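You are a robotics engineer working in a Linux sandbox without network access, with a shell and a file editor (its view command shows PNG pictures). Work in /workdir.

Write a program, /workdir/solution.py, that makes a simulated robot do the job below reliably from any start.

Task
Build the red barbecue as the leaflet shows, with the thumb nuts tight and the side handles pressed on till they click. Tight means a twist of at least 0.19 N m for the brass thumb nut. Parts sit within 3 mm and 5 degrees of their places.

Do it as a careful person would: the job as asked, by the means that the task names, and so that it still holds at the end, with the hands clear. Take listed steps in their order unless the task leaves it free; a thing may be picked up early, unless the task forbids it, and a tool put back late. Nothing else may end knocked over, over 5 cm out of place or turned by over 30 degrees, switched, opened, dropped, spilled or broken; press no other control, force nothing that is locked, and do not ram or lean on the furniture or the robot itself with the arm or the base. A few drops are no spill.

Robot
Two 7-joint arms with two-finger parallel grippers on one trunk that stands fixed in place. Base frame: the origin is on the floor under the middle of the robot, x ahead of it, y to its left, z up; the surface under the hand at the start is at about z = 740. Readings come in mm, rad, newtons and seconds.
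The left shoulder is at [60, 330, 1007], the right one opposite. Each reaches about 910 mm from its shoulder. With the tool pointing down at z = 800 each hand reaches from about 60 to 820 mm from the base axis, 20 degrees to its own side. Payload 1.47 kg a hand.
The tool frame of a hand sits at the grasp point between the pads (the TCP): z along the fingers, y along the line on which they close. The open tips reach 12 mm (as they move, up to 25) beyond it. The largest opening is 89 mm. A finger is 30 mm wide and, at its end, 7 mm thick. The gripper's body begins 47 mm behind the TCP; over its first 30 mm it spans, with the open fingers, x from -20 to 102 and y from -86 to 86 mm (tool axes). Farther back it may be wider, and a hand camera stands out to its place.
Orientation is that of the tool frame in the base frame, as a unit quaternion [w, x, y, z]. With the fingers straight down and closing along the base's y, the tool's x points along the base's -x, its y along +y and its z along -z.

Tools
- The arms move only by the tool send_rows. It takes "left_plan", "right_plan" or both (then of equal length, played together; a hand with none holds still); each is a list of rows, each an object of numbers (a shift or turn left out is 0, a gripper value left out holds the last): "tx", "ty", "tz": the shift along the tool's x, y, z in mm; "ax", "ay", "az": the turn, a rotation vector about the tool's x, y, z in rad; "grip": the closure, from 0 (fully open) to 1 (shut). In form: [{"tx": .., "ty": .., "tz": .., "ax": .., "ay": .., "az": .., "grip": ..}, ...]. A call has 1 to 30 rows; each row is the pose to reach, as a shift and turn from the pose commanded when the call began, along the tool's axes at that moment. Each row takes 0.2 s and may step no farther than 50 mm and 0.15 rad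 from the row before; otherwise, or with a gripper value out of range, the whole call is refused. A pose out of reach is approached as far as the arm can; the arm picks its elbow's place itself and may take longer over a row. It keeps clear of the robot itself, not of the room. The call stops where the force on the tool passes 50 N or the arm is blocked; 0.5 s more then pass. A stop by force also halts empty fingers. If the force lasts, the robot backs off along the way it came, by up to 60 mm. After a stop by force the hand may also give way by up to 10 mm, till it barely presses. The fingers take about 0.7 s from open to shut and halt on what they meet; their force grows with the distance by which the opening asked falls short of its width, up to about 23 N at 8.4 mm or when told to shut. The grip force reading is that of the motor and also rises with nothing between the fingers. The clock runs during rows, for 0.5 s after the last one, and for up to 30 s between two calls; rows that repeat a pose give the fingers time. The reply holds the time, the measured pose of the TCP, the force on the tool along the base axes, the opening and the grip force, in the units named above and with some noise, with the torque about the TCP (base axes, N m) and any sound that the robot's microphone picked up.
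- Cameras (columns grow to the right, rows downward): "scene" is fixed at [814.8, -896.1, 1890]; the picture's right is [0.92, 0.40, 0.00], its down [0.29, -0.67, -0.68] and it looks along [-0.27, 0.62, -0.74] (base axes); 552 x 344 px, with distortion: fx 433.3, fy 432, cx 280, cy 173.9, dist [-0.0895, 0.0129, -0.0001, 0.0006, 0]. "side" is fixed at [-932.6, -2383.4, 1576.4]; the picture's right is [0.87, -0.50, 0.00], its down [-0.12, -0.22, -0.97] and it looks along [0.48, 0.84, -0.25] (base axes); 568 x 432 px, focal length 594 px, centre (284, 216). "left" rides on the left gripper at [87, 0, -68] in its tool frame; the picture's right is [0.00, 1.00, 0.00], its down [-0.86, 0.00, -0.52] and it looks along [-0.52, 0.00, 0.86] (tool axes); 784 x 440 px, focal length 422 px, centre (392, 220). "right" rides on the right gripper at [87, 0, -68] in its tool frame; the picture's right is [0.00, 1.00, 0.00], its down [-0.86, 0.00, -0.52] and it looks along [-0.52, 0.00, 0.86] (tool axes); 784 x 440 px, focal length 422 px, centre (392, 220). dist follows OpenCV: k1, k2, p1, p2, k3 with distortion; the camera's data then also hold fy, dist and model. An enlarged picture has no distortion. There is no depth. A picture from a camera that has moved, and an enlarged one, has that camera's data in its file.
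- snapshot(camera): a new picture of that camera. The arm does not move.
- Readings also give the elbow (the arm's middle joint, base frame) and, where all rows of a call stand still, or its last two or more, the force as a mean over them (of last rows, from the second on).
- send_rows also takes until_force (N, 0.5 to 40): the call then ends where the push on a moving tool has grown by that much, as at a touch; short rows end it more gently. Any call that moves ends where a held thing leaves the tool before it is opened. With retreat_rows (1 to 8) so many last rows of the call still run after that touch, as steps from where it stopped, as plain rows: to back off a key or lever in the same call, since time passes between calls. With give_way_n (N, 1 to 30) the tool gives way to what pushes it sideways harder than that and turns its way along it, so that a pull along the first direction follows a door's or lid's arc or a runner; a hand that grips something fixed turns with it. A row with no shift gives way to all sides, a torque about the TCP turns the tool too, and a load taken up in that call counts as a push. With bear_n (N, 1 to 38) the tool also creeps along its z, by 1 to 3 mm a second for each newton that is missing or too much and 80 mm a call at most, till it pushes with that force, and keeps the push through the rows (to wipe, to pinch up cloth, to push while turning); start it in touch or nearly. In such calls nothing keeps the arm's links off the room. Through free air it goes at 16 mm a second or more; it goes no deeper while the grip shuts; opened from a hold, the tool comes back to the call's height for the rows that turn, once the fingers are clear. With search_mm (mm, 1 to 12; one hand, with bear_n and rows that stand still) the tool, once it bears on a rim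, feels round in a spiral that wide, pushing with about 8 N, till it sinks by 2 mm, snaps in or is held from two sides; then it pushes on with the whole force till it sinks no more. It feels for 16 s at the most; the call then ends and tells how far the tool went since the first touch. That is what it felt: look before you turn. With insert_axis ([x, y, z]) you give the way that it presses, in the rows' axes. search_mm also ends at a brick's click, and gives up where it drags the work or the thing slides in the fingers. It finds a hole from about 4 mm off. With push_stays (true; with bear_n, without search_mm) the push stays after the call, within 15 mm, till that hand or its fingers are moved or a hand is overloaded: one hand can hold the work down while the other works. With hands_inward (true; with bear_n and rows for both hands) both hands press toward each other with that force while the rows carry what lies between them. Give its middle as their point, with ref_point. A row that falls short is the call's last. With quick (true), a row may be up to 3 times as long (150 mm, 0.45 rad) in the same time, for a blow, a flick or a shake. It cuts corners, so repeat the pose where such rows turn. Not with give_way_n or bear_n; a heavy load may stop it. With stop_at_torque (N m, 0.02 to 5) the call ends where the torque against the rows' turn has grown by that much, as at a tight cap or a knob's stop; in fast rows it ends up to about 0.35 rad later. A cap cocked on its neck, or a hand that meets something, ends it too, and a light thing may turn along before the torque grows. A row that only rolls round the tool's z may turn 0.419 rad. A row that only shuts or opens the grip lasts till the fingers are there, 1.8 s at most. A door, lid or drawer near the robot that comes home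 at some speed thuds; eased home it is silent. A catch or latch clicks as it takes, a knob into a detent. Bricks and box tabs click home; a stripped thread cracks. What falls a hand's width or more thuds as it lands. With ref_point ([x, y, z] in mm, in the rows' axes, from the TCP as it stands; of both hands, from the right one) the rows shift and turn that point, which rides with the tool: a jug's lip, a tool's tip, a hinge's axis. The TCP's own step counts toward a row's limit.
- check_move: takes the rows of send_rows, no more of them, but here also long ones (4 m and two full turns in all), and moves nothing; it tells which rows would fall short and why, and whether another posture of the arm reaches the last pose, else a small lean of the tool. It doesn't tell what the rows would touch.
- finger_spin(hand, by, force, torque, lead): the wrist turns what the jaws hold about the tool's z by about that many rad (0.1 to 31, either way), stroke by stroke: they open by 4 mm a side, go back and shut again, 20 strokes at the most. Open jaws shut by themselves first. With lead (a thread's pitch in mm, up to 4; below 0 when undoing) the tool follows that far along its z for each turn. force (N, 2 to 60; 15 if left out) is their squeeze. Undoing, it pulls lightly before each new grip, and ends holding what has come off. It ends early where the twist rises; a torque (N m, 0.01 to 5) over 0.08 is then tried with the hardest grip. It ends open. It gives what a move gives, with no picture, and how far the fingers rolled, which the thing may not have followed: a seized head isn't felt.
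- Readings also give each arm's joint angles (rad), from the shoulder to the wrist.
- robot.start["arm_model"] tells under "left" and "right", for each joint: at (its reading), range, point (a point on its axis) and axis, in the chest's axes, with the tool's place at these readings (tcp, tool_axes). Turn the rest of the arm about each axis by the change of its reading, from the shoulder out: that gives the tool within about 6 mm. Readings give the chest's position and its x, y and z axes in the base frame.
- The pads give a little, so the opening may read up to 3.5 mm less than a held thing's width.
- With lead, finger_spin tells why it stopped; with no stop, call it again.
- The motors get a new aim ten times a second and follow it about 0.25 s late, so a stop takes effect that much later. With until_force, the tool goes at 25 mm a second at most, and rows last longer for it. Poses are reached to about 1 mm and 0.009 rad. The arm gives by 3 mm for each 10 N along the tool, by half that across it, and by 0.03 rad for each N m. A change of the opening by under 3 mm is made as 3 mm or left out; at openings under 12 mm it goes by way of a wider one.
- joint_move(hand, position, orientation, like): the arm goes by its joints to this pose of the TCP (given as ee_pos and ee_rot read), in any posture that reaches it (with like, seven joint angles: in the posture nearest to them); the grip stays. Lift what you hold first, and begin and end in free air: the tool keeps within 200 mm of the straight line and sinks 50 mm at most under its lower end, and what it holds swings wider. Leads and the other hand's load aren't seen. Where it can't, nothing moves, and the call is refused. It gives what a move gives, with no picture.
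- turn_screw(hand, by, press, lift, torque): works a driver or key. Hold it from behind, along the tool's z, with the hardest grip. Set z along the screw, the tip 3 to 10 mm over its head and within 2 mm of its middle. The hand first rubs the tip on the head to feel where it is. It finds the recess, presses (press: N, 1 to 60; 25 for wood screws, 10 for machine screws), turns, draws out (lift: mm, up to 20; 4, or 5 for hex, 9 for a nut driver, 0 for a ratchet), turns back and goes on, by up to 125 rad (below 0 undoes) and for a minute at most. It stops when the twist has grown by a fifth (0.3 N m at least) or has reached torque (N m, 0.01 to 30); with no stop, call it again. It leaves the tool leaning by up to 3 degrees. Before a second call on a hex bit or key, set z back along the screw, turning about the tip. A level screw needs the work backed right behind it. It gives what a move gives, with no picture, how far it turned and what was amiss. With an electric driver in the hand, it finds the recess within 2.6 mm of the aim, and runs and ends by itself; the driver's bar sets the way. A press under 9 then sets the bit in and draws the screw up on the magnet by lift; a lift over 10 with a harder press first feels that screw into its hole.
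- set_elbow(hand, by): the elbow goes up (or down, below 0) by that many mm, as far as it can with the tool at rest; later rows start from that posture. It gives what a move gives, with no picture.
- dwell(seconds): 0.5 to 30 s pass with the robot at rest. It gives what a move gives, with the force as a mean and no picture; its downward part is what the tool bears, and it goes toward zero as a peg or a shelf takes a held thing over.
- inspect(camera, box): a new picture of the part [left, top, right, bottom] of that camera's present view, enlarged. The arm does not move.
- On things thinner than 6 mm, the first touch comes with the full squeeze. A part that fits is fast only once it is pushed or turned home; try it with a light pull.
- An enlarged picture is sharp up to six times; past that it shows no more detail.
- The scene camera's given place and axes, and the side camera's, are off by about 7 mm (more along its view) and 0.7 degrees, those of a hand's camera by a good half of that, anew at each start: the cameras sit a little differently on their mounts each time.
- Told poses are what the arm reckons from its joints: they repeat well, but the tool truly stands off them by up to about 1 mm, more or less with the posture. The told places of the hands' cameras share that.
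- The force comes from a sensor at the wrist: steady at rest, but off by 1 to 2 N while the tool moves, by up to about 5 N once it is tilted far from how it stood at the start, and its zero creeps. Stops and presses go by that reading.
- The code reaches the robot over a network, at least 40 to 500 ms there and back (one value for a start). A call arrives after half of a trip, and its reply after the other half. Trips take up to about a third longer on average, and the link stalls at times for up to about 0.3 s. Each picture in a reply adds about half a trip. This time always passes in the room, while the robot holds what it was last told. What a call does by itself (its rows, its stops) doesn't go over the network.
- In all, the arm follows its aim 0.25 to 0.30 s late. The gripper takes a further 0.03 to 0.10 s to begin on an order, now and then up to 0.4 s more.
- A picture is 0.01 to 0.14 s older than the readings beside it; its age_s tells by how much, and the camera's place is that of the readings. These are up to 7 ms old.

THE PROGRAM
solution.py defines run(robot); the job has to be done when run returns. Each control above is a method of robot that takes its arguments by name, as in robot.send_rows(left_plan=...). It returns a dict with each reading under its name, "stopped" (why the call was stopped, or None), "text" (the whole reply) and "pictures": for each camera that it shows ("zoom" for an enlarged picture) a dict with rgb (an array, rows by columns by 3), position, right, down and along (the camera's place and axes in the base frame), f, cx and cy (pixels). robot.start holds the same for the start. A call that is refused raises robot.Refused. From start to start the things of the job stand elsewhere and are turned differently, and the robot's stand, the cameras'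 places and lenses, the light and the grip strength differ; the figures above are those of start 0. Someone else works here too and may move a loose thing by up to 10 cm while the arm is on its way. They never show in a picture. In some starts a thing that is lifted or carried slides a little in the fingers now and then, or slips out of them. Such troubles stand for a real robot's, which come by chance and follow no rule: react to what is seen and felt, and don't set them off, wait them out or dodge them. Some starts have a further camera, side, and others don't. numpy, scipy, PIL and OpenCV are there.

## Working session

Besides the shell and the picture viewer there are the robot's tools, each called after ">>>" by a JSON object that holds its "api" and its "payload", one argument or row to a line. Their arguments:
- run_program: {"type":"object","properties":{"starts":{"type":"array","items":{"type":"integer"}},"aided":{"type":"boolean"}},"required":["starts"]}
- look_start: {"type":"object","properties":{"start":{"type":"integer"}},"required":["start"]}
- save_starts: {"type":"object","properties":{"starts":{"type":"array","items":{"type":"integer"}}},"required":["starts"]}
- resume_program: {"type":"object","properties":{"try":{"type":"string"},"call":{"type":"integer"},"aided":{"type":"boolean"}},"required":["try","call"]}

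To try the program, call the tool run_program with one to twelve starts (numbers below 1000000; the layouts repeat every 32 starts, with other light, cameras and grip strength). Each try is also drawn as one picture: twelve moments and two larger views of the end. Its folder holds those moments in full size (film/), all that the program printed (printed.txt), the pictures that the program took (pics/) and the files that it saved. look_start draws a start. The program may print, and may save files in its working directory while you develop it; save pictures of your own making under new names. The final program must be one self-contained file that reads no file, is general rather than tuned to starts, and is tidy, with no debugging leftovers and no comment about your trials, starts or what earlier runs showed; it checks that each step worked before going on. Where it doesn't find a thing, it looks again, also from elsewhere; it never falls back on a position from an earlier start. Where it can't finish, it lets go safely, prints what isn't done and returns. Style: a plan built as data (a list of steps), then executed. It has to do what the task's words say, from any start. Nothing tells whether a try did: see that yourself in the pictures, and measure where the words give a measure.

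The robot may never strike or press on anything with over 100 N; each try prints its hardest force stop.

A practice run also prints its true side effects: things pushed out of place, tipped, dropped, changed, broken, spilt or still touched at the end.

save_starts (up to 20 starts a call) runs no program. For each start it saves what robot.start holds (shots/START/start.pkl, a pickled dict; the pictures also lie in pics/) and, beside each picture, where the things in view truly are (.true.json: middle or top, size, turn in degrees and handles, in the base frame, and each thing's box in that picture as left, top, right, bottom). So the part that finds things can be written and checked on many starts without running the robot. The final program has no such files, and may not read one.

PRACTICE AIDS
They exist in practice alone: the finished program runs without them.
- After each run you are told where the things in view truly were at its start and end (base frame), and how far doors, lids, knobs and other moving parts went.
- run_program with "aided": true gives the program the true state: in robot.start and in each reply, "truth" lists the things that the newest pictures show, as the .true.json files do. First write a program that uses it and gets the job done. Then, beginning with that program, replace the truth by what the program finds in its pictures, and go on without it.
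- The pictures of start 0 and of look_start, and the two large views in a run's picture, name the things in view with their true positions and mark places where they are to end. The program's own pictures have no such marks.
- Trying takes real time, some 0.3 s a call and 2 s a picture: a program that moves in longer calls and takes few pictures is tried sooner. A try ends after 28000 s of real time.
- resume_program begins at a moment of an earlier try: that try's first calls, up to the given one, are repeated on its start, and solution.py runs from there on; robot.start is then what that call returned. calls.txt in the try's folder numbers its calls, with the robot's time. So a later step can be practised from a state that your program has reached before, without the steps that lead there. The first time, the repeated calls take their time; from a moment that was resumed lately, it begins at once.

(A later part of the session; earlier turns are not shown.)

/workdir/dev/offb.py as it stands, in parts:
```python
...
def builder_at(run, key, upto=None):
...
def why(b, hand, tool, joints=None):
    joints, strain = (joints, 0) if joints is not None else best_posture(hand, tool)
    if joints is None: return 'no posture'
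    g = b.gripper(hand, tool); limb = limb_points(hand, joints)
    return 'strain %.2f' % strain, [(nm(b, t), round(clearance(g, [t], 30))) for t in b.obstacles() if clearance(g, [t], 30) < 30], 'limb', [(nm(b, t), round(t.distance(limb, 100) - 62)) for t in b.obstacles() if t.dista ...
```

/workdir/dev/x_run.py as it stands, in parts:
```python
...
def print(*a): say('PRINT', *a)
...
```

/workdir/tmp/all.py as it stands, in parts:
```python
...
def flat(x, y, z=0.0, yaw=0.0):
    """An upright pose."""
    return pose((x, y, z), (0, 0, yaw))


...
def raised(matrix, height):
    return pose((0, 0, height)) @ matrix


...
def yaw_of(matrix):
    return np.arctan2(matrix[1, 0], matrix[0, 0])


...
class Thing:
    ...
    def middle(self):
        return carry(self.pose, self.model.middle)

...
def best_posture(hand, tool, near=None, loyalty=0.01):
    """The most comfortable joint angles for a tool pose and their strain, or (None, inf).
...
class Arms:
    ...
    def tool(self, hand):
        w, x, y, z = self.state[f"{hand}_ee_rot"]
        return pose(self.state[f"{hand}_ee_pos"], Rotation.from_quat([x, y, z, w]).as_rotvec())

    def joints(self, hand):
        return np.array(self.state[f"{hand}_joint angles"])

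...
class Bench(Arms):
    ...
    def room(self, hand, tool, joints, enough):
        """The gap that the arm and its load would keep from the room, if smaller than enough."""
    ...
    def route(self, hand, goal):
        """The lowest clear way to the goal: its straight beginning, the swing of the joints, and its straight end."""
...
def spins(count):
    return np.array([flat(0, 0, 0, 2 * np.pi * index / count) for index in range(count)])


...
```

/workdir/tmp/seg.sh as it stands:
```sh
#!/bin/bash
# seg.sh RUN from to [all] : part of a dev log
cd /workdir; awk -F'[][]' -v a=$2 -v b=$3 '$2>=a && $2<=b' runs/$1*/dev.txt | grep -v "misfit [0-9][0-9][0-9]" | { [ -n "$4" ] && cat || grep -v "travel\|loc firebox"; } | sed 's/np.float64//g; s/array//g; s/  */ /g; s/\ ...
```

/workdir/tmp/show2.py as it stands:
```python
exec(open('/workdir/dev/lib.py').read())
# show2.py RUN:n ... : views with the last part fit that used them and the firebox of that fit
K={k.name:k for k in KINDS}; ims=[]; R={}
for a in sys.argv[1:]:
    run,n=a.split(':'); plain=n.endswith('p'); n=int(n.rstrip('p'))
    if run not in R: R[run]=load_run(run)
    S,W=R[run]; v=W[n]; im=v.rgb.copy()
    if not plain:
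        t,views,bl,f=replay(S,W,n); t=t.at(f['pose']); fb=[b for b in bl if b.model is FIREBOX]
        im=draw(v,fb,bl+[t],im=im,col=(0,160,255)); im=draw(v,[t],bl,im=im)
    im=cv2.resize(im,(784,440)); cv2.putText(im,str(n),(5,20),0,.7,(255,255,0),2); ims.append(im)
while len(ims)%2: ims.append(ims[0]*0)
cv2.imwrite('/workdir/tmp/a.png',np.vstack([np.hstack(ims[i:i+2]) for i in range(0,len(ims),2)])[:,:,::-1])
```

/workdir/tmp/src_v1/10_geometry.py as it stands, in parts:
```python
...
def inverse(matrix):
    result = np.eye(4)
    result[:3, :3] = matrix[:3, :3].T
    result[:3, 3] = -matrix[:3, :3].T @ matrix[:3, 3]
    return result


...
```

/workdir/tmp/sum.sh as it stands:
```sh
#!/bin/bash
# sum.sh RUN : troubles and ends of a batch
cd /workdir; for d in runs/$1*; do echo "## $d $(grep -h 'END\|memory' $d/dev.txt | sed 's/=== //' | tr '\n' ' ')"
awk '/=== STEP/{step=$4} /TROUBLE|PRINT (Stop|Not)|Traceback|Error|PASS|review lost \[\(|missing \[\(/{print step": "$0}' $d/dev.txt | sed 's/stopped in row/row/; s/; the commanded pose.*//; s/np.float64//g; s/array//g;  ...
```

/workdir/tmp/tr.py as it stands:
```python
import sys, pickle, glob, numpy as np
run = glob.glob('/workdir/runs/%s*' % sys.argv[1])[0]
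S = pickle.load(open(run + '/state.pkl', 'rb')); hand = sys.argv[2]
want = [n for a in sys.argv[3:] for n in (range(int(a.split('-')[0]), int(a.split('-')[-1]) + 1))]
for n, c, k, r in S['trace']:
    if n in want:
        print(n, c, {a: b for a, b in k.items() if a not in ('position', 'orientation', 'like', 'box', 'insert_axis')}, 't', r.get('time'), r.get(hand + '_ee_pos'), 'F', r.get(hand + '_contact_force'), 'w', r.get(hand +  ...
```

>>> {"api": "run_program", "payload": {
  "starts": [268,269,270,271,272,273,274,275,276,277]
}}

```text
start 268: the program ran to its end; ended at 1676 s after 698 calls; force stops 0; side effects: none; picture: runs/039_start268/film.png
truly, at the start (base frame, mm): red firebox middle [547.0, 80.0, 796.0], turned -91.0 degrees; short burner tube middle [336.0, -217.0, 749.0], turned -82.0 degrees; short heat tent middle [524.0, -414.0, 750.0], turned 179.0 degrees; narrow iron grate middle [368.0, 409.0, 746.0], turned -93.0 degrees; short burner tube middle [346.0, -278.0, 749.0], turned -90.0 degrees; short heat tent middle [615.0, -361.0, 750.0], turned 0.0 degrees; narrow iron grate middle [339.0, 554.0, 746.0], turned -87.0 degrees; short burner tube middle [340.0, -336.0, 749.0], turned -89.0 degrees; short heat tent middle [756.0, -486.0, 750.0], turned -29.0 degrees; narrow iron grate middle [579.0, 469.0, 746.0], turned 0.0 degrees; flame channel middle [344.0, 270.0, 747.0], turned 94.0 degrees; rack post middle [439.0, -407.0, 806.0], turned -90.0 degrees; flame channel middle [260.0, -149.0, 747.0], turned 18.0 degrees; rack post middle [439.0, -457.0, 806.0], turned -90.0 degrees; warming rack middle [241.0, 112.0, 748.0], turned -91.0 degrees; grease cup middle [701.0, -269.0, 761.0], turned 108.0 degrees
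truly, at the end (base frame, mm): red firebox middle [548.0, 80.0, 796.0], turned -91.0 degrees; short burner tube middle [561.0, 206.0, 804.0], turned -91.0 degrees; short heat tent middle [561.0, -30.0, 830.0], turned -91.0 degrees; narrow iron grate middle [560.0, -30.0, 851.0], turned -91.0 degrees; short burner tube middle [559.0, 88.0, 804.0], turned -91.0 degrees; short heat tent middle [565.0, 207.0, 830.0], turned 89.0 degrees; narrow iron grate middle [565.0, 207.0, 851.0], turned -91.0 degrees; short burner tube middle [556.0, -30.0, 804.0], turned -92.0 degrees; short heat tent middle [562.0, 89.0, 830.0], turned -91.0 degrees; narrow iron grate middle [563.0, 88.0, 851.0], turned -91.0 degrees; flame channel middle [574.0, 29.0, 805.0], turned 89.0 degrees; rack post middle [678.0, 278.0, 876.0], turned -31.0 degrees; flame channel middle [575.0, 147.0, 805.0], turned -91.0 degrees; rack post middle [671.0, -105.0, 876.0], turned -31.0 degrees; warming rack middle [675.0, 87.0, 931.0], turned 89.0 degrees; grease cup middle [457.0, -121.0, 807.0], turned 17.0 degrees

start 269: the program ran to its end; ended at 2116 s after 764 calls; force stops 0; side effects: none; picture: runs/039_start269/film.png
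truly, at the start (base frame, mm): red firebox middle [525.0, 117.0, 796.0], turned -92.0 degrees; short burner tube middle [318.0, -166.0, 749.0], turned 81.0 degrees; short heat tent middle [529.0, -311.0, 750.0], turned 1.0 degrees; narrow iron grate middle [336.0, 465.0, 746.0], turned -89.0 degrees; short burner tube middle [340.0, -226.0, 749.0], turned -90.0 degrees; short heat tent middle [850.0, -275.0, 750.0], turned 8.0 degrees; narrow iron grate middle [359.0, 624.0, 746.0], turned -100.0 degrees; short burner tube middle [306.0, -279.0, 749.0], turned -94.0 degrees; short heat tent middle [635.0, -286.0, 750.0], turned -161.0 degrees; narrow iron grate middle [575.0, 498.0, 746.0], turned 4.0 degrees; flame channel middle [267.0, 363.0, 747.0], turned -3.0 degrees; rack post middle [446.0, -351.0, 806.0], turned -83.0 degrees; flame channel middle [308.0, -97.0, 747.0], turned -6.0 degrees; rack post middle [452.0, -401.0, 806.0], turned -83.0 degrees; warming rack middle [271.0, 137.0, 748.0], turned -90.0 degrees; grease cup middle [749.0, -201.0, 761.0], turned 92.0 degrees
truly, at the end (base frame, mm): red firebox middle [525.0, 117.0, 796.0], turned -92.0 degrees; short burner tube middle [540.0, 243.0, 804.0], turned -92.0 degrees; short heat tent middle [541.0, 125.0, 830.0], turned 88.0 degrees; narrow iron grate middle [536.0, 7.0, 851.0], turned -92.0 degrees; short burner tube middle [533.0, 8.0, 804.0], turned -92.0 degrees; short heat tent middle [536.0, 7.0, 830.0], turned 88.0 degrees; narrow iron grate middle [541.0, 125.0, 851.0], turned -92.0 degrees; short burner tube middle [535.0, 126.0, 804.0], turned -92.0 degrees; short heat tent middle [543.0, 244.0, 830.0], turned -92.0 degrees; narrow iron grate middle [544.0, 243.0, 851.0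], turned -92.0 degrees; flame channel middle [551.0, 66.0, 805.0], turned -92.0 degrees; rack post middle [657.0, 314.0, 876.0], turned -31.0 degrees; flame channel middle [554.0, 184.0, 805.0], turned -92.0 degrees; rack post middle [646.0, -70.0, 876.0], turned -2.0 degrees; warming rack middle [652.0, 122.0, 931.0], turned -92.0 degrees; grease cup middle [432.0, -83.0, 807.0], turned -16.0 degrees

start 270: the program ran to its end; ended at 1965 s after 830 calls; force stops 0; side effects: none; picture: runs/039_start270/film.png
truly, at the start (base frame, mm): red firebox middle [527.0, 193.0, 796.0], turned -90.0 degrees; short burner tube middle [398.0, -131.0, 749.0], turned -91.0 degrees; short heat tent middle [525.0, -319.0, 750.0], turned 176.0 degrees; narrow iron grate middle [375.0, 515.0, 746.0], turned -91.0 degrees; short burner tube middle [340.0, -176.0, 749.0], turned -90.0 degrees; short heat tent middle [616.0, -258.0, 750.0], turned 3.0 degrees; narrow iron grate middle [346.0, 672.0, 746.0], turned -104.0 degrees; short burner tube middle [348.0, -238.0, 749.0], turned -87.0 degrees; short heat tent middle [784.0, -248.0, 750.0], turned 39.0 degrees; narrow iron grate middle [593.0, 607.0, 746.0], turned 2.0 degrees; flame channel middle [265.0, 418.0, 747.0], turned 0.0 degrees; rack post middle [443.0, -328.0, 806.0], turned -96.0 degrees; flame channel middle [240.0, -95.0, 747.0], turned -102.0 degrees; rack post middle [437.0, -378.0, 806.0], turned -96.0 degrees; warming rack middle [252.0, 176.0, 748.0], turned -86.0 degrees; grease cup middle [742.0, -32.0, 761.0], turned -118.0 degrees
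truly, at the end (base frame, mm): red firebox middle [527.0, 193.0, 796.0], turned -90.0 degrees; short burner tube middle [538.0, 320.0, 804.0], turned -90.0 degrees; short heat tent middle [543.0, 84.0, 830.0], turned -90.0 degrees; narrow iron grate middle [543.0, 83.0, 851.0], turned 90.0 degrees; short burner tube middle [539.0, 202.0, 804.0], turned -90.0 degrees; short heat tent middle [542.0, 321.0, 830.0], turned 90.0 degrees; narrow iron grate middle [542.0, 202.0, 851.0], turned -90.0 degrees; short burner tube middle [539.0, 84.0, 804.0], turned -90.0 degrees; short heat tent middle [543.0, 202.0, 830.0], turned 90.0 degrees; narrow iron grate middle [542.0, 320.0, 851.0], turned -90.0 degrees; flame channel middle [555.0, 143.0, 805.0], turned 90.0 degrees; rack post middle [653.0, 395.0, 876.0], turned -31.0 degrees; flame channel middle [554.0, 260.0, 805.0], turned -90.0 degrees; rack post middle [654.0, 11.0, 876.0], turned -59.0 degrees; warming rack middle [654.0, 202.0, 932.0], turned -90.0 degrees; grease cup middle [441.0, -10.0, 807.0], turned -28.0 degrees

start 271: the program ran to its end; ended at 2116 s after 874 calls; force stops 0; side effects: none; picture: runs/039_start271/film.png
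truly, at the start (base frame, mm): red firebox middle [530.0, 78.0, 796.0], turned -87.0 degrees; short burner tube middle [314.0, -219.0, 749.0], turned -87.0 degrees; short heat tent middle [523.0, -340.0, 750.0], turned 0.0 degrees; narrow iron grate middle [362.0, 410.0, 746.0], turned -86.0 degrees; short burner tube middle [361.0, -283.0, 749.0], turned -94.0 degrees; short heat tent middle [615.0, -387.0, 750.0], turned 0.0 degrees; narrow iron grate middle [349.0, 549.0, 746.0], turned -91.0 degrees; short burner tube middle [340.0, -336.0, 749.0], turned -89.0 degrees; short heat tent middle [781.0, -445.0, 750.0], turned -104.0 degrees; narrow iron grate middle [578.0, 494.0, 746.0], turned -3.0 degrees; flame channel middle [276.0, 315.0, 747.0], turned 8.0 degrees; rack post middle [439.0, -407.0, 806.0], turned -90.0 degrees; flame channel middle [302.0, -158.0, 747.0], turned -4.0 degrees; rack post middle [439.0, -457.0, 806.0], turned -90.0 degrees; warming rack middle [300.0, 85.0, 748.0], turned -90.0 degrees; grease cup middle [780.0, -236.0, 761.0], turned -85.0 degrees
truly, at the end (base frame, mm): red firebox middle [530.0, 78.0, 796.0], turned -87.0 degrees; short burner tube middle [535.0, 205.0, 804.0], turned -87.0 degrees; short heat tent middle [538.0, 206.0, 830.0], turned 93.0 degrees; narrow iron grate middle [550.0, -30.0, 851.0], turned -87.0 degrees; short burner tube middle [547.0, -30.0, 804.0], turned -87.0 degrees; short heat tent middle [545.0, 88.0, 830.0], turned 93.0 degrees; narrow iron grate middle [544.0, 87.0, 851.0], turned 93.0 degrees; short burner tube middle [541.0, 88.0, 804.0], turned -87.0 degrees; short heat tent middle [551.0, -30.0, 830.0], turned -87.0 degrees; narrow iron grate middle [538.0, 206.0, 851.0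], turned -87.0 degrees; rack post middle [646.0, 285.0, 876.0], turned -27.0 degrees; flame channel middle [560.0, 30.0, 805.0], turned 93.0 degrees; rack post middle [666.0, -98.0, 876.0], turned -24.0 degrees; warming rack middle [656.0, 94.0, 931.0], turned 93.0 degrees; grease cup middle [453.0, -129.0, 807.0], turned -54.0 degrees; brass thumb nut middle [632.0, -26.0, 805.0], turned 53.0 degrees

start 272: the program ran to its end; ended at 2007 s after 754 calls; force stops 0; side effects: none; picture: runs/039_start272/film.png
truly, at the start (base frame, mm): red firebox middle [535.0, 111.0, 796.0], turned -91.0 degrees; short burner tube middle [377.0, -169.0, 749.0], turned -91.0 degrees; short heat tent middle [525.0, -279.0, 750.0], turned 1.0 degrees; narrow iron grate middle [343.0, 449.0, 746.0], turned -90.0 degrees; short burner tube middle [327.0, -261.0, 749.0], turned -84.0 degrees; short heat tent middle [612.0, -283.0, 750.0], turned -6.0 degrees; narrow iron grate middle [377.0, 607.0, 746.0], turned -94.0 degrees; short burner tube middle [600.0, -459.0, 749.0], turned 93.0 degrees; short heat tent middle [785.0, -295.0, 750.0], turned -104.0 degrees; narrow iron grate middle [624.0, 517.0, 746.0], turned 5.0 degrees; flame channel middle [355.0, 266.0, 747.0], turned -92.0 degrees; rack post middle [431.0, -344.0, 806.0], turned -92.0 degrees; flame channel middle [351.0, 0.0, 747.0], turned 81.0 degrees; rack post middle [429.0, -394.0, 806.0], turned -92.0 degrees; warming rack middle [259.0, 124.0, 748.0], turned -90.0 degrees; grease cup middle [779.0, -163.0, 761.0], turned 55.0 degrees
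truly, at the end (base frame, mm): red firebox middle [535.0, 111.0, 796.0], turned -91.0 degrees; short burner tube middle [550.0, 239.0, 804.0], turned -91.0 degrees; short heat tent middle [554.0, 238.0, 830.0], turned 89.0 degrees; narrow iron grate middle [548.0, 1.0, 851.0], turned -91.0 degrees; short burner tube middle [547.0, 121.0, 804.0], turned -91.0 degrees; short heat tent middle [551.0, 119.0, 830.0], turned -91.0 degrees; narrow iron grate middle [550.0, 120.0, 851.0], turned -91.0 degrees; short burner tube middle [545.0, 3.0, 804.0], turned -91.0 degrees; short heat tent middle [549.0, 2.0, 830.0], turned -91.0 degrees; narrow iron grate middle [553.0, 238.0, 851.0], turned -91.0 degrees; flame channel middle [564.0, 178.0, 805.0], turned 89.0 degrees; rack post middle [666.0, 310.0, 876.0], turned -32.0 degrees; flame channel middle [561.0, 61.0, 805.0], turned -91.0 degrees; rack post middle [658.0, -74.0, 876.0], turned -77.0 degrees; warming rack middle [663.0, 118.0, 931.0], turned -91.0 degrees; grease cup middle [445.0, -90.0, 807.0], turned 113.0 degrees

start 273: the program ran to its end; ended at 2802 s after 1130 calls; force stops 0; side effects: none; picture: runs/039_start273/film.png
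truly, at the start (base frame, mm): red firebox middle [510.0, 144.0, 796.0], turned -88.0 degrees; short burner tube middle [547.0, -146.0, 749.0], turned -88.0 degrees; short heat tent middle [539.0, -298.0, 750.0], turned 2.0 degrees; narrow iron grate middle [353.0, 457.0, 746.0], turned -92.0 degrees; short burner tube middle [309.0, -144.0, 749.0], turned -81.0 degrees; short heat tent middle [622.0, -305.0, 750.0], turned 0.0 degrees; narrow iron grate middle [342.0, 642.0, 746.0], turned -91.0 degrees; short burner tube middle [379.0, -235.0, 749.0], turned -83.0 degrees; short heat tent middle [726.0, -412.0, 750.0], turned -11.0 degrees; narrow iron grate middle [579.0, 519.0, 746.0], turned 0.0 degrees; flame channel middle [277.0, 364.0, 747.0], turned -14.0 degrees; rack post middle [446.0, -368.0, 806.0], turned -94.0 degrees; flame channel middle [236.0, 157.0, 747.0], turned 87.0 degrees; rack post middle [443.0, -417.0, 806.0], turned -94.0 degrees; warming rack middle [300.0, 122.0, 748.0], turned 93.0 degrees; grease cup middle [835.0, -260.0, 761.0], turned 105.0 degrees
truly, at the end (base frame, mm):

start 274: the program ran to its end; ended at 1896 s after 792 calls; force stops 0; side effects: none; picture: runs/039_start274/film.png
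truly, at the start (base frame, mm): red firebox middle [580.0, 136.0, 796.0], turned -86.0 degrees; short burner tube middle [430.0, -161.0, 749.0], turned -91.0 degrees; short heat tent middle [570.0, -335.0, 750.0], turned 6.0 degrees; narrow iron grate middle [400.0, 458.0, 746.0], turned -92.0 degrees; short burner tube middle [373.0, -221.0, 749.0], turned -85.0 degrees; short heat tent middle [691.0, -299.0, 750.0], turned 1.0 degrees; narrow iron grate middle [397.0, 595.0, 746.0], turned -88.0 degrees; short burner tube middle [390.0, -286.0, 749.0], turned -89.0 degrees; short heat tent middle [811.0, -272.0, 750.0], turned 10.0 degrees; narrow iron grate middle [670.0, 517.0, 746.0], turned 0.0 degrees; flame channel middle [309.0, 355.0, 747.0], turned -16.0 degrees; rack post middle [471.0, -345.0, 806.0], turned -88.0 degrees; flame channel middle [375.0, 19.0, 747.0], turned -107.0 degrees; rack post middle [473.0, -395.0, 806.0], turned -88.0 degrees; warming rack middle [297.0, 118.0, 748.0], turned -88.0 degrees; grease cup middle [615.0, -170.0, 761.0], turned -86.0 degrees
truly, at the end (base frame, mm): red firebox middle [581.0, 134.0, 796.0], turned -86.0 degrees; short burner tube middle [585.0, 262.0, 804.0], turned -86.0 degrees; short heat tent middle [595.0, 144.0, 830.0], turned 93.0 degrees; narrow iron grate middle [588.0, 262.0, 851.0], turned -87.0 degrees; short burner tube middle [592.0, 144.0, 804.0], turned -87.0 degrees; short heat tent middle [588.0, 263.0, 830.0], turned -86.0 degrees; narrow iron grate middle [595.0, 144.0, 851.0], turned -86.0 degrees; short burner tube middle [600.0, 26.0, 804.0], turned -87.0 degrees; short heat tent middle [603.0, 27.0, 830.0], turned 93.0 degrees; narrow iron grate middle [603.0, 27.0, 851.0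], turned -86.0 degrees; flame channel middle [604.0, 204.0, 805.0], turned 94.0 degrees; rack post middle [695.0, 342.0, 876.0], turned -27.0 degrees; flame channel middle [611.0, 86.0, 805.0], turned 94.0 degrees; rack post middle [719.0, -41.0, 876.0], turned -71.0 degrees; warming rack middle [707.0, 151.0, 931.0], turned 94.0 degrees; grease cup middle [506.0, -73.0, 807.0], turned -9.0 degrees

start 275: the program ran to its end; ended at 2027 s after 801 calls; force stops 0; side effects: none; picture: runs/039_start275/film.png
truly, at the start (base frame, mm): red firebox middle [627.0, -13.0, 796.0], turned -87.0 degrees; short burner tube middle [461.0, -317.0, 749.0], turned -87.0 degrees; short heat tent middle [639.0, -579.0, 750.0], turned 178.0 degrees; narrow iron grate middle [466.0, 306.0, 746.0], turned -91.0 degrees; short burner tube middle [470.0, -375.0, 749.0], turned -90.0 degrees; short heat tent middle [734.0, -386.0, 750.0], turned 9.0 degrees; narrow iron grate middle [475.0, 470.0, 746.0], turned -88.0 degrees; short burner tube middle [417.0, -440.0, 749.0], turned -89.0 degrees; short heat tent middle [888.0, -427.0, 750.0], turned 4.0 degrees; narrow iron grate middle [679.0, 369.0, 746.0], turned 0.0 degrees; flame channel middle [395.0, 210.0, 747.0], turned 4.0 degrees; rack post middle [539.0, -507.0, 806.0], turned -90.0 degrees; flame channel middle [369.0, -258.0, 747.0], turned -3.0 degrees; rack post middle [539.0, -557.0, 806.0], turned -90.0 degrees; warming rack middle [371.0, -18.0, 748.0], turned -89.0 degrees; grease cup middle [622.0, -337.0, 761.0], turned -2.0 degrees
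truly, at the end (base frame, mm): red firebox middle [628.0, -13.0, 796.0], turned -87.0 degrees; short burner tube middle [633.0, 115.0, 804.0], turned -88.0 degrees; short heat tent middle [642.0, -3.0, 830.0], turned -87.0 degrees; narrow iron grate middle [648.0, -121.0, 851.0], turned 93.0 degrees; short burner tube middle [638.0, -2.0, 804.0], turned -87.0 degrees; short heat tent middle [637.0, 116.0, 830.0], turned 92.0 degrees; narrow iron grate middle [637.0, 115.0, 851.0], turned -87.0 degrees; short burner tube middle [644.0, -121.0, 804.0], turned -88.0 degrees; short heat tent middle [648.0, -120.0, 830.0], turned 93.0 degrees; narrow iron grate middle [643.0, -3.0, 851.0], turned -88.0 degrees; flame channel middle [651.0, 56.0, 805.0], turned 93.0 degrees; rack post middle [745.0, 194.0, 876.0], turned 90.0 degrees; flame channel middle [656.0, -61.0, 805.0], turned 93.0 degrees; rack post middle [763.0, -190.0, 876.0], turned -54.0 degrees; warming rack middle [754.0, 2.0, 932.0], turned 93.0 degrees; grease cup middle [551.0, -220.0, 807.0], turned 91.0 degrees

start 276: the program ran to its end; ended at 2379 s after 851 calls; force stops 0; side effects: none; picture: runs/039_start276/film.png
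truly, at the start (base frame, mm): red firebox middle [504.0, 215.0, 796.0], turned -90.0 degrees; short burner tube middle [340.0, -66.0, 749.0], turned -91.0 degrees; short heat tent middle [508.0, -213.0, 750.0], turned -3.0 degrees; narrow iron grate middle [417.0, 544.0, 746.0], turned -92.0 degrees; short burner tube middle [336.0, -124.0, 749.0], turned -84.0 degrees; short heat tent middle [608.0, -245.0, 750.0], turned 0.0 degrees; narrow iron grate middle [422.0, 692.0, 746.0], turned -84.0 degrees; short burner tube middle [340.0, -186.0, 749.0], turned -89.0 degrees; short heat tent middle [782.0, -222.0, 750.0], turned 106.0 degrees; narrow iron grate middle [769.0, 608.0, 746.0], turned -49.0 degrees; flame channel middle [255.0, 402.0, 747.0], turned -11.0 degrees; rack post middle [426.0, -244.0, 806.0], turned -89.0 degrees; flame channel middle [323.0, 201.0, 747.0], turned 107.0 degrees; rack post middle [427.0, -294.0, 806.0], turned -89.0 degrees; warming rack middle [257.0, 169.0, 748.0], turned -90.0 degrees; grease cup middle [734.0, -77.0, 761.0], turned -12.0 degrees
truly, at the end (base frame, mm): red firebox middle [505.0, 215.0, 796.0], turned -90.0 degrees; short burner tube middle [515.0, 342.0, 804.0], turned -90.0 degrees; short heat tent middle [520.0, 341.0, 830.0], turned 90.0 degrees; narrow iron grate middle [520.0, 105.0, 851.0], turned -90.0 degrees; short burner tube middle [516.0, 223.0, 804.0], turned -90.0 degrees; short heat tent middle [520.0, 106.0, 830.0], turned -90.0 degrees; narrow iron grate middle [520.0, 341.0, 851.0], turned -90.0 degrees; short burner tube middle [516.0, 106.0, 804.0], turned -90.0 degrees; short heat tent middle [520.0, 224.0, 830.0], turned 90.0 degrees; narrow iron grate middle [520.0, 223.0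, 851.0], turned -90.0 degrees; flame channel middle [531.0, 282.0, 805.0], turned -90.0 degrees; rack post middle [631.0, 416.0, 876.0], turned -31.0 degrees; flame channel middle [532.0, 165.0, 805.0], turned 90.0 degrees; rack post middle [632.0, 33.0, 876.0], turned -106.0 degrees; warming rack middle [631.0, 224.0, 932.0], turned -90.0 degrees; grease cup middle [418.0, 13.0, 807.0], turned 63.0 degrees

start 277: the program ran to its end; ended at 304 s after 147 calls; force stops 0; side effects: tg nut1 is still touched; picture: runs/039_start277/film.png
truly, at the start (base frame, mm): red firebox middle [604.0, 65.0, 796.0], turned -90.0 degrees; short burner tube middle [428.0, -206.0, 749.0], turned -84.0 degrees; short heat tent middle [625.0, -387.0, 750.0], turned 0.0 degrees; narrow iron grate middle [446.0, 414.0, 746.0], turned -83.0 degrees; short burner tube middle [458.0, -272.0, 749.0], turned -93.0 degrees; short heat tent middle [735.0, -375.0, 750.0], turned 2.0 degrees; narrow iron grate middle [451.0, 569.0, 746.0], turned -90.0 degrees; short burner tube middle [429.0, -331.0, 749.0], turned -89.0 degrees; short heat tent middle [917.0, -259.0, 750.0], turned -138.0 degrees; narrow iron grate middle [713.0, 448.0, 746.0], turned 7.0 degrees; flame channel middle [390.0, 275.0, 747.0], turned -91.0 degrees; rack post middle [532.0, -404.0, 806.0], turned -92.0 degrees; flame channel middle [402.0, 34.0, 747.0], turned -76.0 degrees; rack post middle [531.0, -454.0, 806.0], turned -92.0 degrees; warming rack middle [333.0, 107.0, 748.0], turned -90.0 degrees; grease cup middle [736.0, -204.0, 761.0], turned -109.0 degrees
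truly, at the end (base frame, mm): red firebox middle [604.0, 65.0, 796.0], turned -90.0 degrees; short burner tube middle [616.0, 192.0, 805.0], turned -90.0 degrees; short heat tent middle [625.0, -387.0, 750.0], turned 0.0 degrees; narrow iron grate middle [446.0, 414.0, 746.0], turned -83.0 degrees; short burner tube middle [616.0, 74.0, 805.0], turned -90.0 degrees; short heat tent middle [735.0, -375.0, 750.0], turned 2.0 degrees; narrow iron grate middle [451.0, 569.0, 746.0], turned -90.0 degrees; short burner tube middle [616.0, -44.0, 805.0], turned -90.0 degrees; short heat tent middle [917.0, -259.0, 750.0], turned -138.0 degrees; narrow iron grate middle [713.0, 448.0, 746.0], turned 7.0 degrees; flame channel middle [390.0, 275.0, 747.0], turned -91.0 degrees; rack post middle [532.0, -404.0, 806.0], turned -92.0 degrees; flame channel middle [402.0, 34.0, 747.0], turned -76.0 degrees; rack post middle [531.0, -454.0, 806.0], turned -92.0 degrees; warming rack middle [333.0, 107.0, 748.0], turned -90.0 degrees; grease cup middle [736.0, -204.0, 761.0], turned -109.0 degrees
```

```bash
cd /workdir; tmp/sum.sh 039 220 30; grep -h "PRINT \(The\|Not\|Stop\)" runs/039*/dev.txt | cut -c1-200
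```

```text
## runs/039_start268 [696] END t 1668 cpu 124 real 1873 [698] memory 277 
## runs/039_start269 [761] END t 2107 cpu 140 real 2183 [763] memory 285 
9: [441] T the heat tent doesn't come up
## runs/039_start270 [822] END t 1956 cpu 188 real 2212 [824] memory 290 
11: [569] T the grate doesn't go into its seat
## runs/039_start271 [868] END t 2109 cpu 174 real 2238 [870] memory 298 
12: [554] T the left : row 5 (left hand): the held thing left the tool
15: [660] T the left : row 5 (left hand): the held thing left the tool
15: [684] WAY PASS left->right cost 3.27 from [848. 328. 751.] meet [ 461. 131. 1008.] to [ 555. -121. 819.]
15: [696] T the right arm has no clear way to the other
15: [729] WAY PASS left->right cost 4.33 from [848. 328. 751.] meet [ 455. 136. 1002.] to [ 555. -121. 819.]
## runs/039_start272 [752] END t 1999 cpu 192 real 2155 [754] memory 284 
7: [403] T the left hand was stopped: row 9 (left hand): the force on the tool changed by as much as was asked
## runs/039_start273 [1129] END t 2795 cpu 296 real 2777 [1130] memory 316 
10: [474] T the heat tent doesn't come up
16: [649] T the right : row 4 (right hand): the held thing left the tool
16: [681] T the right : row 4 (right hand): the held thing left the tool
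16: [712] T the fingers didn't close on the grease cup
16: [741] T the fingers didn't close on the grease cup
16: [774] T the fingers didn't close on the grease cup
16: [804] T the fingers didn't close on the grease cup
16: [818] review lost [('rack post', ([ 441., -418., 806.]))]
16: [832] T the fingers didn't close on the grease cup
16: [860] T the fingers didn't close on the grease cup
16: [891] T the fingers didn't close on the grease cup
16: [922] T the fingers didn't close on the grease cup
16: [952] T the fingers didn't close on the grease cup
16: [984] T the fingers didn't close on the grease cup
16: [1013] T the fingers didn't close on the grease cup
16: [1046] T the fingers didn't close on the grease cup
16: [1074] T the fingers didn't close on the grease cup
16: [1107] T the fingers didn't close on the grease cup
16: [1129] PRINT Stopping, because the grease cup wasn't fitted in 16 tries.
16: [1130] PRINT Not done: grease cup, left rack post, right rack post, warming rack.
## runs/039_start274 [790] END t 1888 cpu 159 real 2084 [792] memory 295 
6: [372] T the fingers met something on their way round the flame channel
6: [386] review lost [('grate', ([400., 458., 746.]))]
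13: [578] T the left : stopped (left hand): the held thing left the tool
## runs/039_start275 [799] END t 2018 cpu 198 real 2313 [801] memory 316 
: [46] missing [('heat tent', 1)]
## runs/039_start276 [849] END t 2369 cpu 232 real 2421 [851] memory 297 
3: [149] T the thumb nut isn't where it should be
7: [418] T the right arm has no clear way to [305. 196. 813.]
7: [444] T the right arm has no clear way to [306. 195. 813.]
14: [683] T the fingers met something on their way round the side handle
## runs/039_start277 [146] END t 302 cpu 68 real 399 [147] memory 271 
3: [143] T the right arm has no clear way to [ 368. -123. 801.]
3: [144] TROUBLE IN RECOVERY the right arm has no clear way to [ 368. -123. 801.]
3: [145] TROUBLE IN RECOVERY the right arm has no clear way to [ 368. -123. 801.]
3: [146] TROUBLE IN RECOVERY the right arm has no clear way to [ 368. -123. 801.]
3: [146] PRINT Stopping, because the right arm has no clear way to [ 368. -123. 801.].
3: [147] PRINT Not done: left thumb nut, middle thumb nut, right thumb nut, left flame channel, right flame channel, left heat tent, middle heat tent, right heat tent, right grate, middle grate, left grate, left side han
[698] PRINT The barbecue is built.
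[763] PRINT The barbecue is built.
[824] PRINT The barbecue is built.
[870] PRINT The barbecue is built.
[754] PRINT The barbecue is built.
[1129] PRINT Stopping, because the grease cup wasn't fitted in 16 tries.
[1130] PRINT Not done: grease cup, left rack post, right rack post, warming rack.
[792] PRINT The barbecue is built.
[801] PRINT The barbecue is built.
[851] PRINT The barbecue is built.
[146] PRINT Stopping, because the right arm has no clear way to [ 368. -123.  801.].
[147] PRINT Not done: left thumb nut, middle thumb nut, right thumb nut, left flame channel, right flame channel, left heat tent, middle heat tent, right heat tent, right grate, middle grate, left gra
```

```bash
cd /workdir; tmp/seg.sh 039_start277 105 147 all | cut -c1-200 | tail -32; echo; tmp/seg.sh 039_start273 635 810 | grep -v "missing\|review\|PRINT\|LOOKED" | head -50
```

```text
[116] misfit 0.6 [0.1 0.1 0. 2.1 -0.3 -2.5]
[120] loc firebox [119] 0.62/0.61 moved [-0.3 0.1 0. -0. 0. -0.4]
[120] loc firebox [120] 0.62/0.60 moved [-0.8 -0.9 0. -0. 0. 0. ]
[120] loc burner [119, 120] 0.65/0.63 moved [0.1 0.4 0. -0.5 1.2 -2.7]
[120] misfit 0.6 [0.1 0.1 -0.1 -0.5 1.2 -2.7]
[120] misfit 0.6 [0.1 0.1 -0.1 -0.5 1.2 -2.7]
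[120] === STEP 3 left thumb nut t 243 cpu 47 real 322
[122] travel right [375. -407. 953.] err [0.11 0.01] q [-0.2 -0.6 -0. 2.6 -0.1 1. 0.3]
[125] travel left [297. -276. 882.] err [0.44 0. ] q [1.6 0.6 -0.4 2.2 0.1 -0.5 0.2]
[126] fit_nut 0.78/0.77 [372.3 -406. 754.1] tilt 0.00
[126] CONFIRM thumb nut True [123, 126] from [373. -406. 759.] to [372. -406. 762.] tilt 0.00 cpu 3
[127] travel right [523. -201. 936.] err [1.07 0.01] q [0.2 -0.1 0.1 2.4 -0.2 0.5 0.5]
[129] travel right [634. -298. 909.] err [0.38 0.01] q [-0.3 0.7 0.3 1.3 0.3 1.5 0.9]
[130] fit_nut 0.72/0.74 [579.2 -201.3 740. ] tilt 0.00
[130] CONFIRM thumb nut True [128, 130] from [578. -201. 750.] to [579. -201. 748.] tilt 0.00 cpu 3
[131] travel right [355. -452. 936.] err [1.06 0. ] q [-0.8 -0.5 0.6 2.5 -0.1 1.1 1.9]
[133] travel right [384. -596. 909.] err [0.24 0.01] q [-0.9 0.3 0.2 1.8 0.1 1.5 0.3]
[134] fit_nut 0.70/0.71 [328. -501.7 755.2] tilt 3.14
[134] CONFIRM thumb nut True [132, 134] from [328. -499. 750.] to [328. -502. 747.] tilt 3.14 cpu 3
[134] WAY right cost 1.82 lean 0.00 from [579. -201. 740.] tilt 0.00 to [368. -123. 740.] HALT
[138] travel right [579. -201. 811.] err [0.39 0. ] q [0.1 0.4 0.2 2. -0.1 0.8 1.6]
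[139] loc thumb nut [139] 0.76/0.75 moved [-0. -0.2 -0.4 -0.2 0.1 -1. ]
[143] took F [-0.1 0.6 0.3] w 24.8
[143] === TROUBLE the right arm has no clear way to [368. -123. 801.] t 294 cpu 66 real 387
[143] PRINT Trying again, because the right arm has no clear way to [368. -123. 801.].
[144] TROUBLE IN RECOVERY the right arm has no clear way to [368. -123. 801.]
[145] TROUBLE IN RECOVERY the right arm has no clear way to [368. -123. 801.]
[146] TROUBLE IN RECOVERY the right arm has no clear way to [368. -123. 801.]
[146] PRINT Stopping, because the right arm has no clear way to [368. -123. 801.].
[146] === END t 302 cpu 68 real 399
[147] PRINT Not done: left thumb nut, middle thumb nut, right thumb nut, left flame channel, right flame channel, left heat tent, middle heat tent, right heat tent, right grate, middle grate, left gra
[147] memory 271

[637] loc side handle [636, 637] 0.59/0.56 moved [0.3 0.4 -0.3 0.5 1.1 0.9]
[637] misfit 0.7 [0.3 0.4 -0.3 0.5 1.1 0.9]
[637] misfit 0.7 [0.3 0.4 -0.3 0.5 1.1 0.9]
[637] === STEP 16 grease cup t 1734 cpu 137 real 1904
[637] WAY right cost 0.90 lean 0.30 from [834. -261. 740.] tilt 0.00 to [429. -63. 787.] direct
[644] loc grease cup [644] 0.68/0.67 moved [0.3 0.1 1.1 0.6 0.1 -7.3]
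[648] took F [0. -0.6 -0.2] w 42.4
[649] send_rows stopped: stopped in row 4 (right hand): the held thing left the tool | 
[649] === TROUBLE the right arm was stopped on its way: stopped in row 4 (right hand): the held thing left the tool; the commanded pose is now the measured one t 1760 cpu 139 real 1926
[651] send_rows stopped: None | right hand out of reach, approached as far as the arm can: row 11 (row 11: the arm is stretched; short by 5.0 mm and 0.0 rad)
[669] any way up 0.59/0.56 tilt 1.40
[669] CONFIRM grease cup True [665, 667, 669] from [806. -285. 760.] to [805. -282. 766.] tilt 1.40 cpu 4
[669] === STEP 16 grease cup t 1803 cpu 152 real 1979
[669] WAY right cost 1.04 lean 0.92 from [823. -271. 762.] tilt 1.40 to [429. -63. 787.] direct
[676] loc grease cup [676] 0.64/0.59 moved [0.4 -0.4 0.1 1.6 -2.4 -13. ]
[680] took F [0.2 -0.7 -0.1] w 44.0
[681] send_rows stopped: stopped in row 4 (right hand): the held thing left the tool | 
[681] === TROUBLE the right arm was stopped on its way: stopped in row 4 (right hand): the held thing left the tool; the commanded pose is now the measured one t 1832 cpu 154 real 2005
[703] any way up 0.57/0.57 tilt 3.13
[703] CONFIRM grease cup True [699, 701, 703] from [773. -399. 761.] to [774. -400. 762.] tilt 3.13 cpu 4
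[703] === STEP 16 grease cup t 1871 cpu 159 real 2042
[703] WAY right cost 4.11 lean 1.14 from [774. -400. 783.] tilt 3.13 to [223. -147. 772.] direct
[709] loc grease cup [709] 0.60/0.57 moved [-0.3 -0.1 0.5 1. 0.3 2.2]
[712] === TROUBLE the fingers didn't close on the grease cup t 1896 cpu 163 real 2063
[732] any way up 0.58/0.59 tilt 3.14
[732] CONFIRM grease cup True [728, 730, 732] from [773. -399. 761.] to [773. -400. 762.] tilt 3.14 cpu 3
[732] === STEP 16 grease cup t 1936 cpu 168 real 2098
[732] WAY right cost 3.78 lean 1.14 from [773. -400. 783.] tilt 3.14 to [243. -167. 772.] direct
[738] loc grease cup [738] 0.52/0.49 moved [-0.1 0.3 0.4 -0.2 0.3 -3.5]
[741] === TROUBLE the fingers didn't close on the grease cup t 1961 cpu 171 real 2118
[765] any way up 0.61/0.61 tilt 3.14
[765] CONFIRM grease cup True [761, 763, 765] from [772. -400. 761.] to [772. -400. 762.] tilt 3.14 cpu 4
[765] === STEP 16 grease cup t 2004 cpu 177 real 2158
[765] WAY right cost 4.19 lean 1.15 from [772. -400. 783.] tilt 3.14 to [243. -167. 772.] direct
[771] loc grease cup [771] 0.53/0.42 moved [-0.4 -0.2 -0.3 0.1 -0. 0. ]
[774] === TROUBLE the fingers didn't close on the grease cup t 2030 cpu 181 real 2178
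[794] any way up 0.57/0.57 tilt 3.14
[794] CONFIRM grease cup True [790, 792, 794] from [768. -421. 761.] to [768. -421. 762.] tilt 3.14 cpu 4
[794] === STEP 16 grease cup t 2073 cpu 187 real 2216
[794] WAY right cost 4.54 lean 1.14 from [768. -421. 783.] tilt 3.14 to [223. -147. 772.] direct
[801] loc grease cup [801] 0.56/0.50 moved [-0.3 0.7 0.8 -0.2 0.1 0.8]
[804] === TROUBLE the fingers didn't close on the grease cup t 2101 cpu 191 real 2239
```

```bash
cd /workdir; python3 tmp/tr.py 039_start273 right 709-713 738-742 771-775 801-805 | cut -c1-200; python3 tmp/show2.py 039_start273:709 039_start273:703p 039_start273:701p 039_start273:699p
```

```text
709 snapshot {'camera': 'right'} t None None F None w None g None  
710 send_rows {} t 1890.4 [765.1, -409.4, 816.2] F [0.6, -0.4, 0.5] w 54.0 g 0.0  
711 send_rows {'until_force': 6} t 1893.8 [765.3, -409.5, 769.7] F [0.6, -0.5, 0.8] w 54.0 g 0.1  
712 send_rows {} t 1895.6 [765.2, -409.5, 769.7] F [0.5, -0.4, 0.8] w 50.8 g 27.9  
713 send_rows {} t 1896.8 [765.2, -409.5, 769.7] F [0.6, -0.6, 0.7] w 56.8 g 0.1  
738 snapshot {'camera': 'right'} t None None F None w None g None  
739 send_rows {} t 1955.8 [768.7, -388.1, 816.7] F [0.7, -1.0, 1.2] w 54.0 g 0.1  
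740 send_rows {'until_force': 6} t 1959.2 [768.2, -387.7, 769.7] F [0.6, -1.2, 1.1] w 54.0 g 0.0  
741 send_rows {} t 1961.0 [768.2, -387.6, 769.9] F [0.5, -1.3, 1.2] w 50.8 g 27.4  
742 send_rows {} t 1962.2 [768.2, -387.6, 769.9] F [0.7, -1.2, 1.1] w 56.8 g 0.0  
771 snapshot {'camera': 'right'} t None None F None w None g None  
772 send_rows {} t 2025.3 [762.0, -408.6, 816.3] F [0.3, -0.6, 1.0] w 53.6 g 0.0  
773 send_rows {'until_force': 6} t 2028.7 [762.5, -409.3, 769.4] F [0.6, -0.5, 0.9] w 53.6 g 0.0  
774 send_rows {} t 2030.4 [762.4, -409.1, 769.6] F [0.8, -0.4, 0.9] w 49.6 g 27.8  
775 send_rows {} t 2031.6 [762.4, -409.1, 769.6] F [0.6, -0.4, 0.9] w 55.6 g 0.0  
801 snapshot {'camera': 'right'} t None None F None w None g None  
802 send_rows {} t 2095.7 [764.5, -407.6, 817.1] F [0.5, -1.2, 1.3] w 54.0 g 0.1  
803 send_rows {'until_force': 6} t 2099.1 [764.5, -408.4, 769.5] F [0.3, -0.9, 1.3] w 54.0 g 0.1  
804 send_rows {} t 2100.8 [764.6, -408.2, 769.6] F [0.3, -1.0, 1.2] w 49.6 g 27.6  
805 send_rows {} t 2102.0 [764.6, -408.2, 769.6] F [0.4, -1.2, 1.2] w 55.6 g 0.0  
```

View /workdir/tmp/a.png

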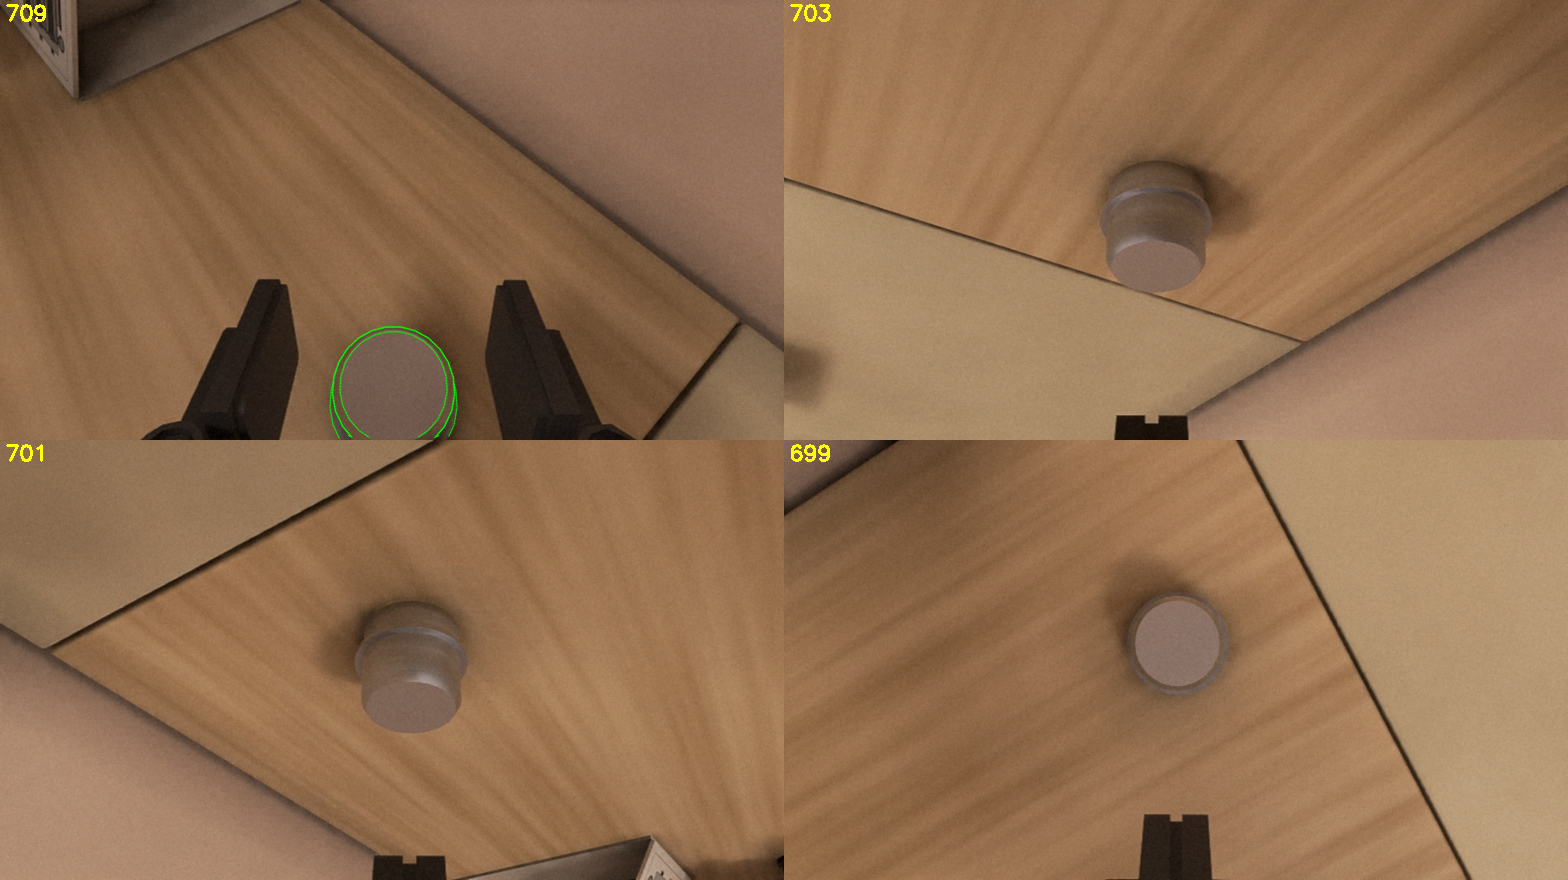

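```bash
cd /workdir; cat > tmp/q3.py <<'EOF'
exec(open('/workdir/dev/offb.py').read())
b = builder_at('039_start277', 143)
hand='right'
part, T = b.held[hand]
goal = None
print(b.aim['right'][:3,3], b.aim['left'][:3,3], b.joints('right'), b.joints('left'))
b0 = builder_at('039_start277', 120)
for p in b.parts: print(p.kind.name, p.middle().round(), p.step and p.step.name)
for spin in spins(24):
    place = flat(368,-123,740)@spin; tool = raised(place,30)@inverse(T)
    j = best_posture(hand, tool, b.joints(hand))[0]
    if j is not None: print(tool[:3,3].round(), round(yaw_of(tool),2), why(b,hand,tool), 'room', b.room(hand,tool,j,30), bool(b.route(hand,tool)))
EOF
python3 tmp/q3.py
```

```text
[ 579.14 -201.46  790.38] [ 297.23 -275.69  881.51] [ 0.1   0.46  0.15  1.97 -0.1   0.71  1.62] [ 1.64  0.56 -0.42  2.19  0.13 -0.52  0.2 ]
grate [450. 569. 746.] None
grate [712. 448. 746.] None
grate [446. 413. 746.] None
heat tent [ 735. -374.  750.] None
heat tent [ 624. -386.  750.] None
heat tent [ 916. -258.  750.] None
warming rack [332. 107. 748.] None
burner [616.  75. 805.] middle burner
burner [616. 193. 805.] left burner
burner [616. -43. 805.] right burner
side handle [901. 538. 751.] None
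side handle [752. 632. 751.] None
grease cup [ 735. -202.  761.] None
flame channel [401.  34. 747.] None
flame channel [389. 275. 747.] None
rack post [ 532. -402.  806.] None
rack post [ 531. -452.  806.] None
thumb nut [ 372. -406.  762.] None
thumb nut [ 579. -202.  748.] None
thumb nut [ 328. -502.  747.] None
[ 368. -123.  801.] -0.0 ('strain 0.06', [('firebox', 15), ('warming rack', 20)], 'limb', [], 'off', -17) room 14.776546349596003 False
[ 368. -123.  801.] 0.26 ('strain 0.00', [('firebox', 13), ('warming rack', 20)], 'limb', [], 'off', -17) room 13.389670484707949 False
[ 368. -123.  801.] 0.52 ('strain 0.05', [('firebox', 7), ('warming rack', 22)], 'limb', [], 'off', -16) room 6.503800183181738 False
[ 368. -123.  801.] 0.79 ('strain 0.05', [('firebox', 14), ('warming rack', 20)], 'limb', [], 'off', -17) room 14.041558531271676 False
[ 368. -123.  801.] 1.05 ('strain 0.02', [('firebox', 21), ('warming rack', 20)], 'limb', [], 'off', -16) room 20.033279999999948 False
[ 368. -123.  801.] 1.31 ('strain 0.06', [('firebox', 21), ('warming rack', 20)], 'limb', [], 'off', -16) room 20.033279999999948 False
[ 368. -123.  801.] 1.57 ('strain 0.05', [('firebox', 28), ('warming rack', 20)], 'limb', [], 'off', -17) room 20.033279999999948 False
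[ 368. -123.  801.] 1.83 ('strain 0.05', [('firebox', 25), ('warming rack', 21)], 'limb', [], 'off', -16) room 21.27158886913844 False
[ 368. -123.  801.] 2.09 ('strain 0.08', [('firebox', 25), ('warming rack', 24)], 'limb', [], 'off', -17) room 24.273731483211094 False
[ 368. -123.  801.] 2.36 ('strain 0.05', [('firebox', 24), ('warming rack', 23)], 'limb', [], 'off', -17) room 22.687881221732596 False
[ 368. -123.  801.] 2.62 ('strain 0.09', [('firebox', 28), ('warming rack', 20)], 'limb', [], 'off', -16) room 20.033279999999948 False
[ 368. -123.  801.] 2.88 ('strain 0.11', [('warming rack', 20)], 'limb', [], 'off', -17) room 20.033279999999834 False
[ 368. -123.  801.] 3.14 ('strain 0.08', [('warming rack', 20)], 'limb', [], 'off', -17) room 20.033279999999834 False
[ 368. -123.  801.] -2.88 ('strain 0.17', [('warming rack', 20)], 'limb', [], 'off', -29) room 20.033279999999948 False
[ 368. -123.  801.] -2.62 ('strain 0.23', [('warming rack', 22)], 'limb', [], 'off', -37) room 21.840712661078356 False
[ 368. -123.  801.] -2.36 ('strain 0.19', [('warming rack', 20)], 'limb', [], 'off', -37) room 20.033279999999834 False
[ 368. -123.  801.] -2.09 ('strain 0.15', [('firebox', 28), ('warming rack', 20)], 'limb', [], 'off', -35) room 20.033279999999834 False
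[ 368. -123.  801.] -1.83 ('strain 0.08', [('firebox', 23), ('warming rack', 20)], 'limb', [], 'off', -31) room 20.033279999999834 False
[ 368. -123.  801.] -1.57 ('strain 0.11', [('firebox', 28), ('warming rack', 20)], 'limb', [], 'off', -19) room 20.033279999999834 False
[ 368. -123.  801.] -1.31 ('strain 0.07', [('firebox', 25), ('warming rack', 21)], 'limb', [], 'off', -17) room 21.27158886913844 False
[ 368. -123.  801.] -1.05 ('strain 0.06', [('firebox', 25), ('warming rack', 24)], 'limb', [], 'off', -16) room 24.273731483211037 False
[ 368. -123.  801.] -0.79 ('strain 0.08', [('firebox', 24), ('warming rack', 23)], 'limb', [], 'off', -17) room 22.68788122173251 False
[ 368. -123.  801.] -0.52 ('strain 0.03', [('firebox', 21), ('warming rack', 20)], 'limb', [], 'off', -17) room 20.033279999999834 False
[ 368. -123.  801.] -0.26 ('strain 0.05', [('firebox', 6), ('warming rack', 20)], 'limb', [], 'off', -16) room 5.6411938702967745 False
```

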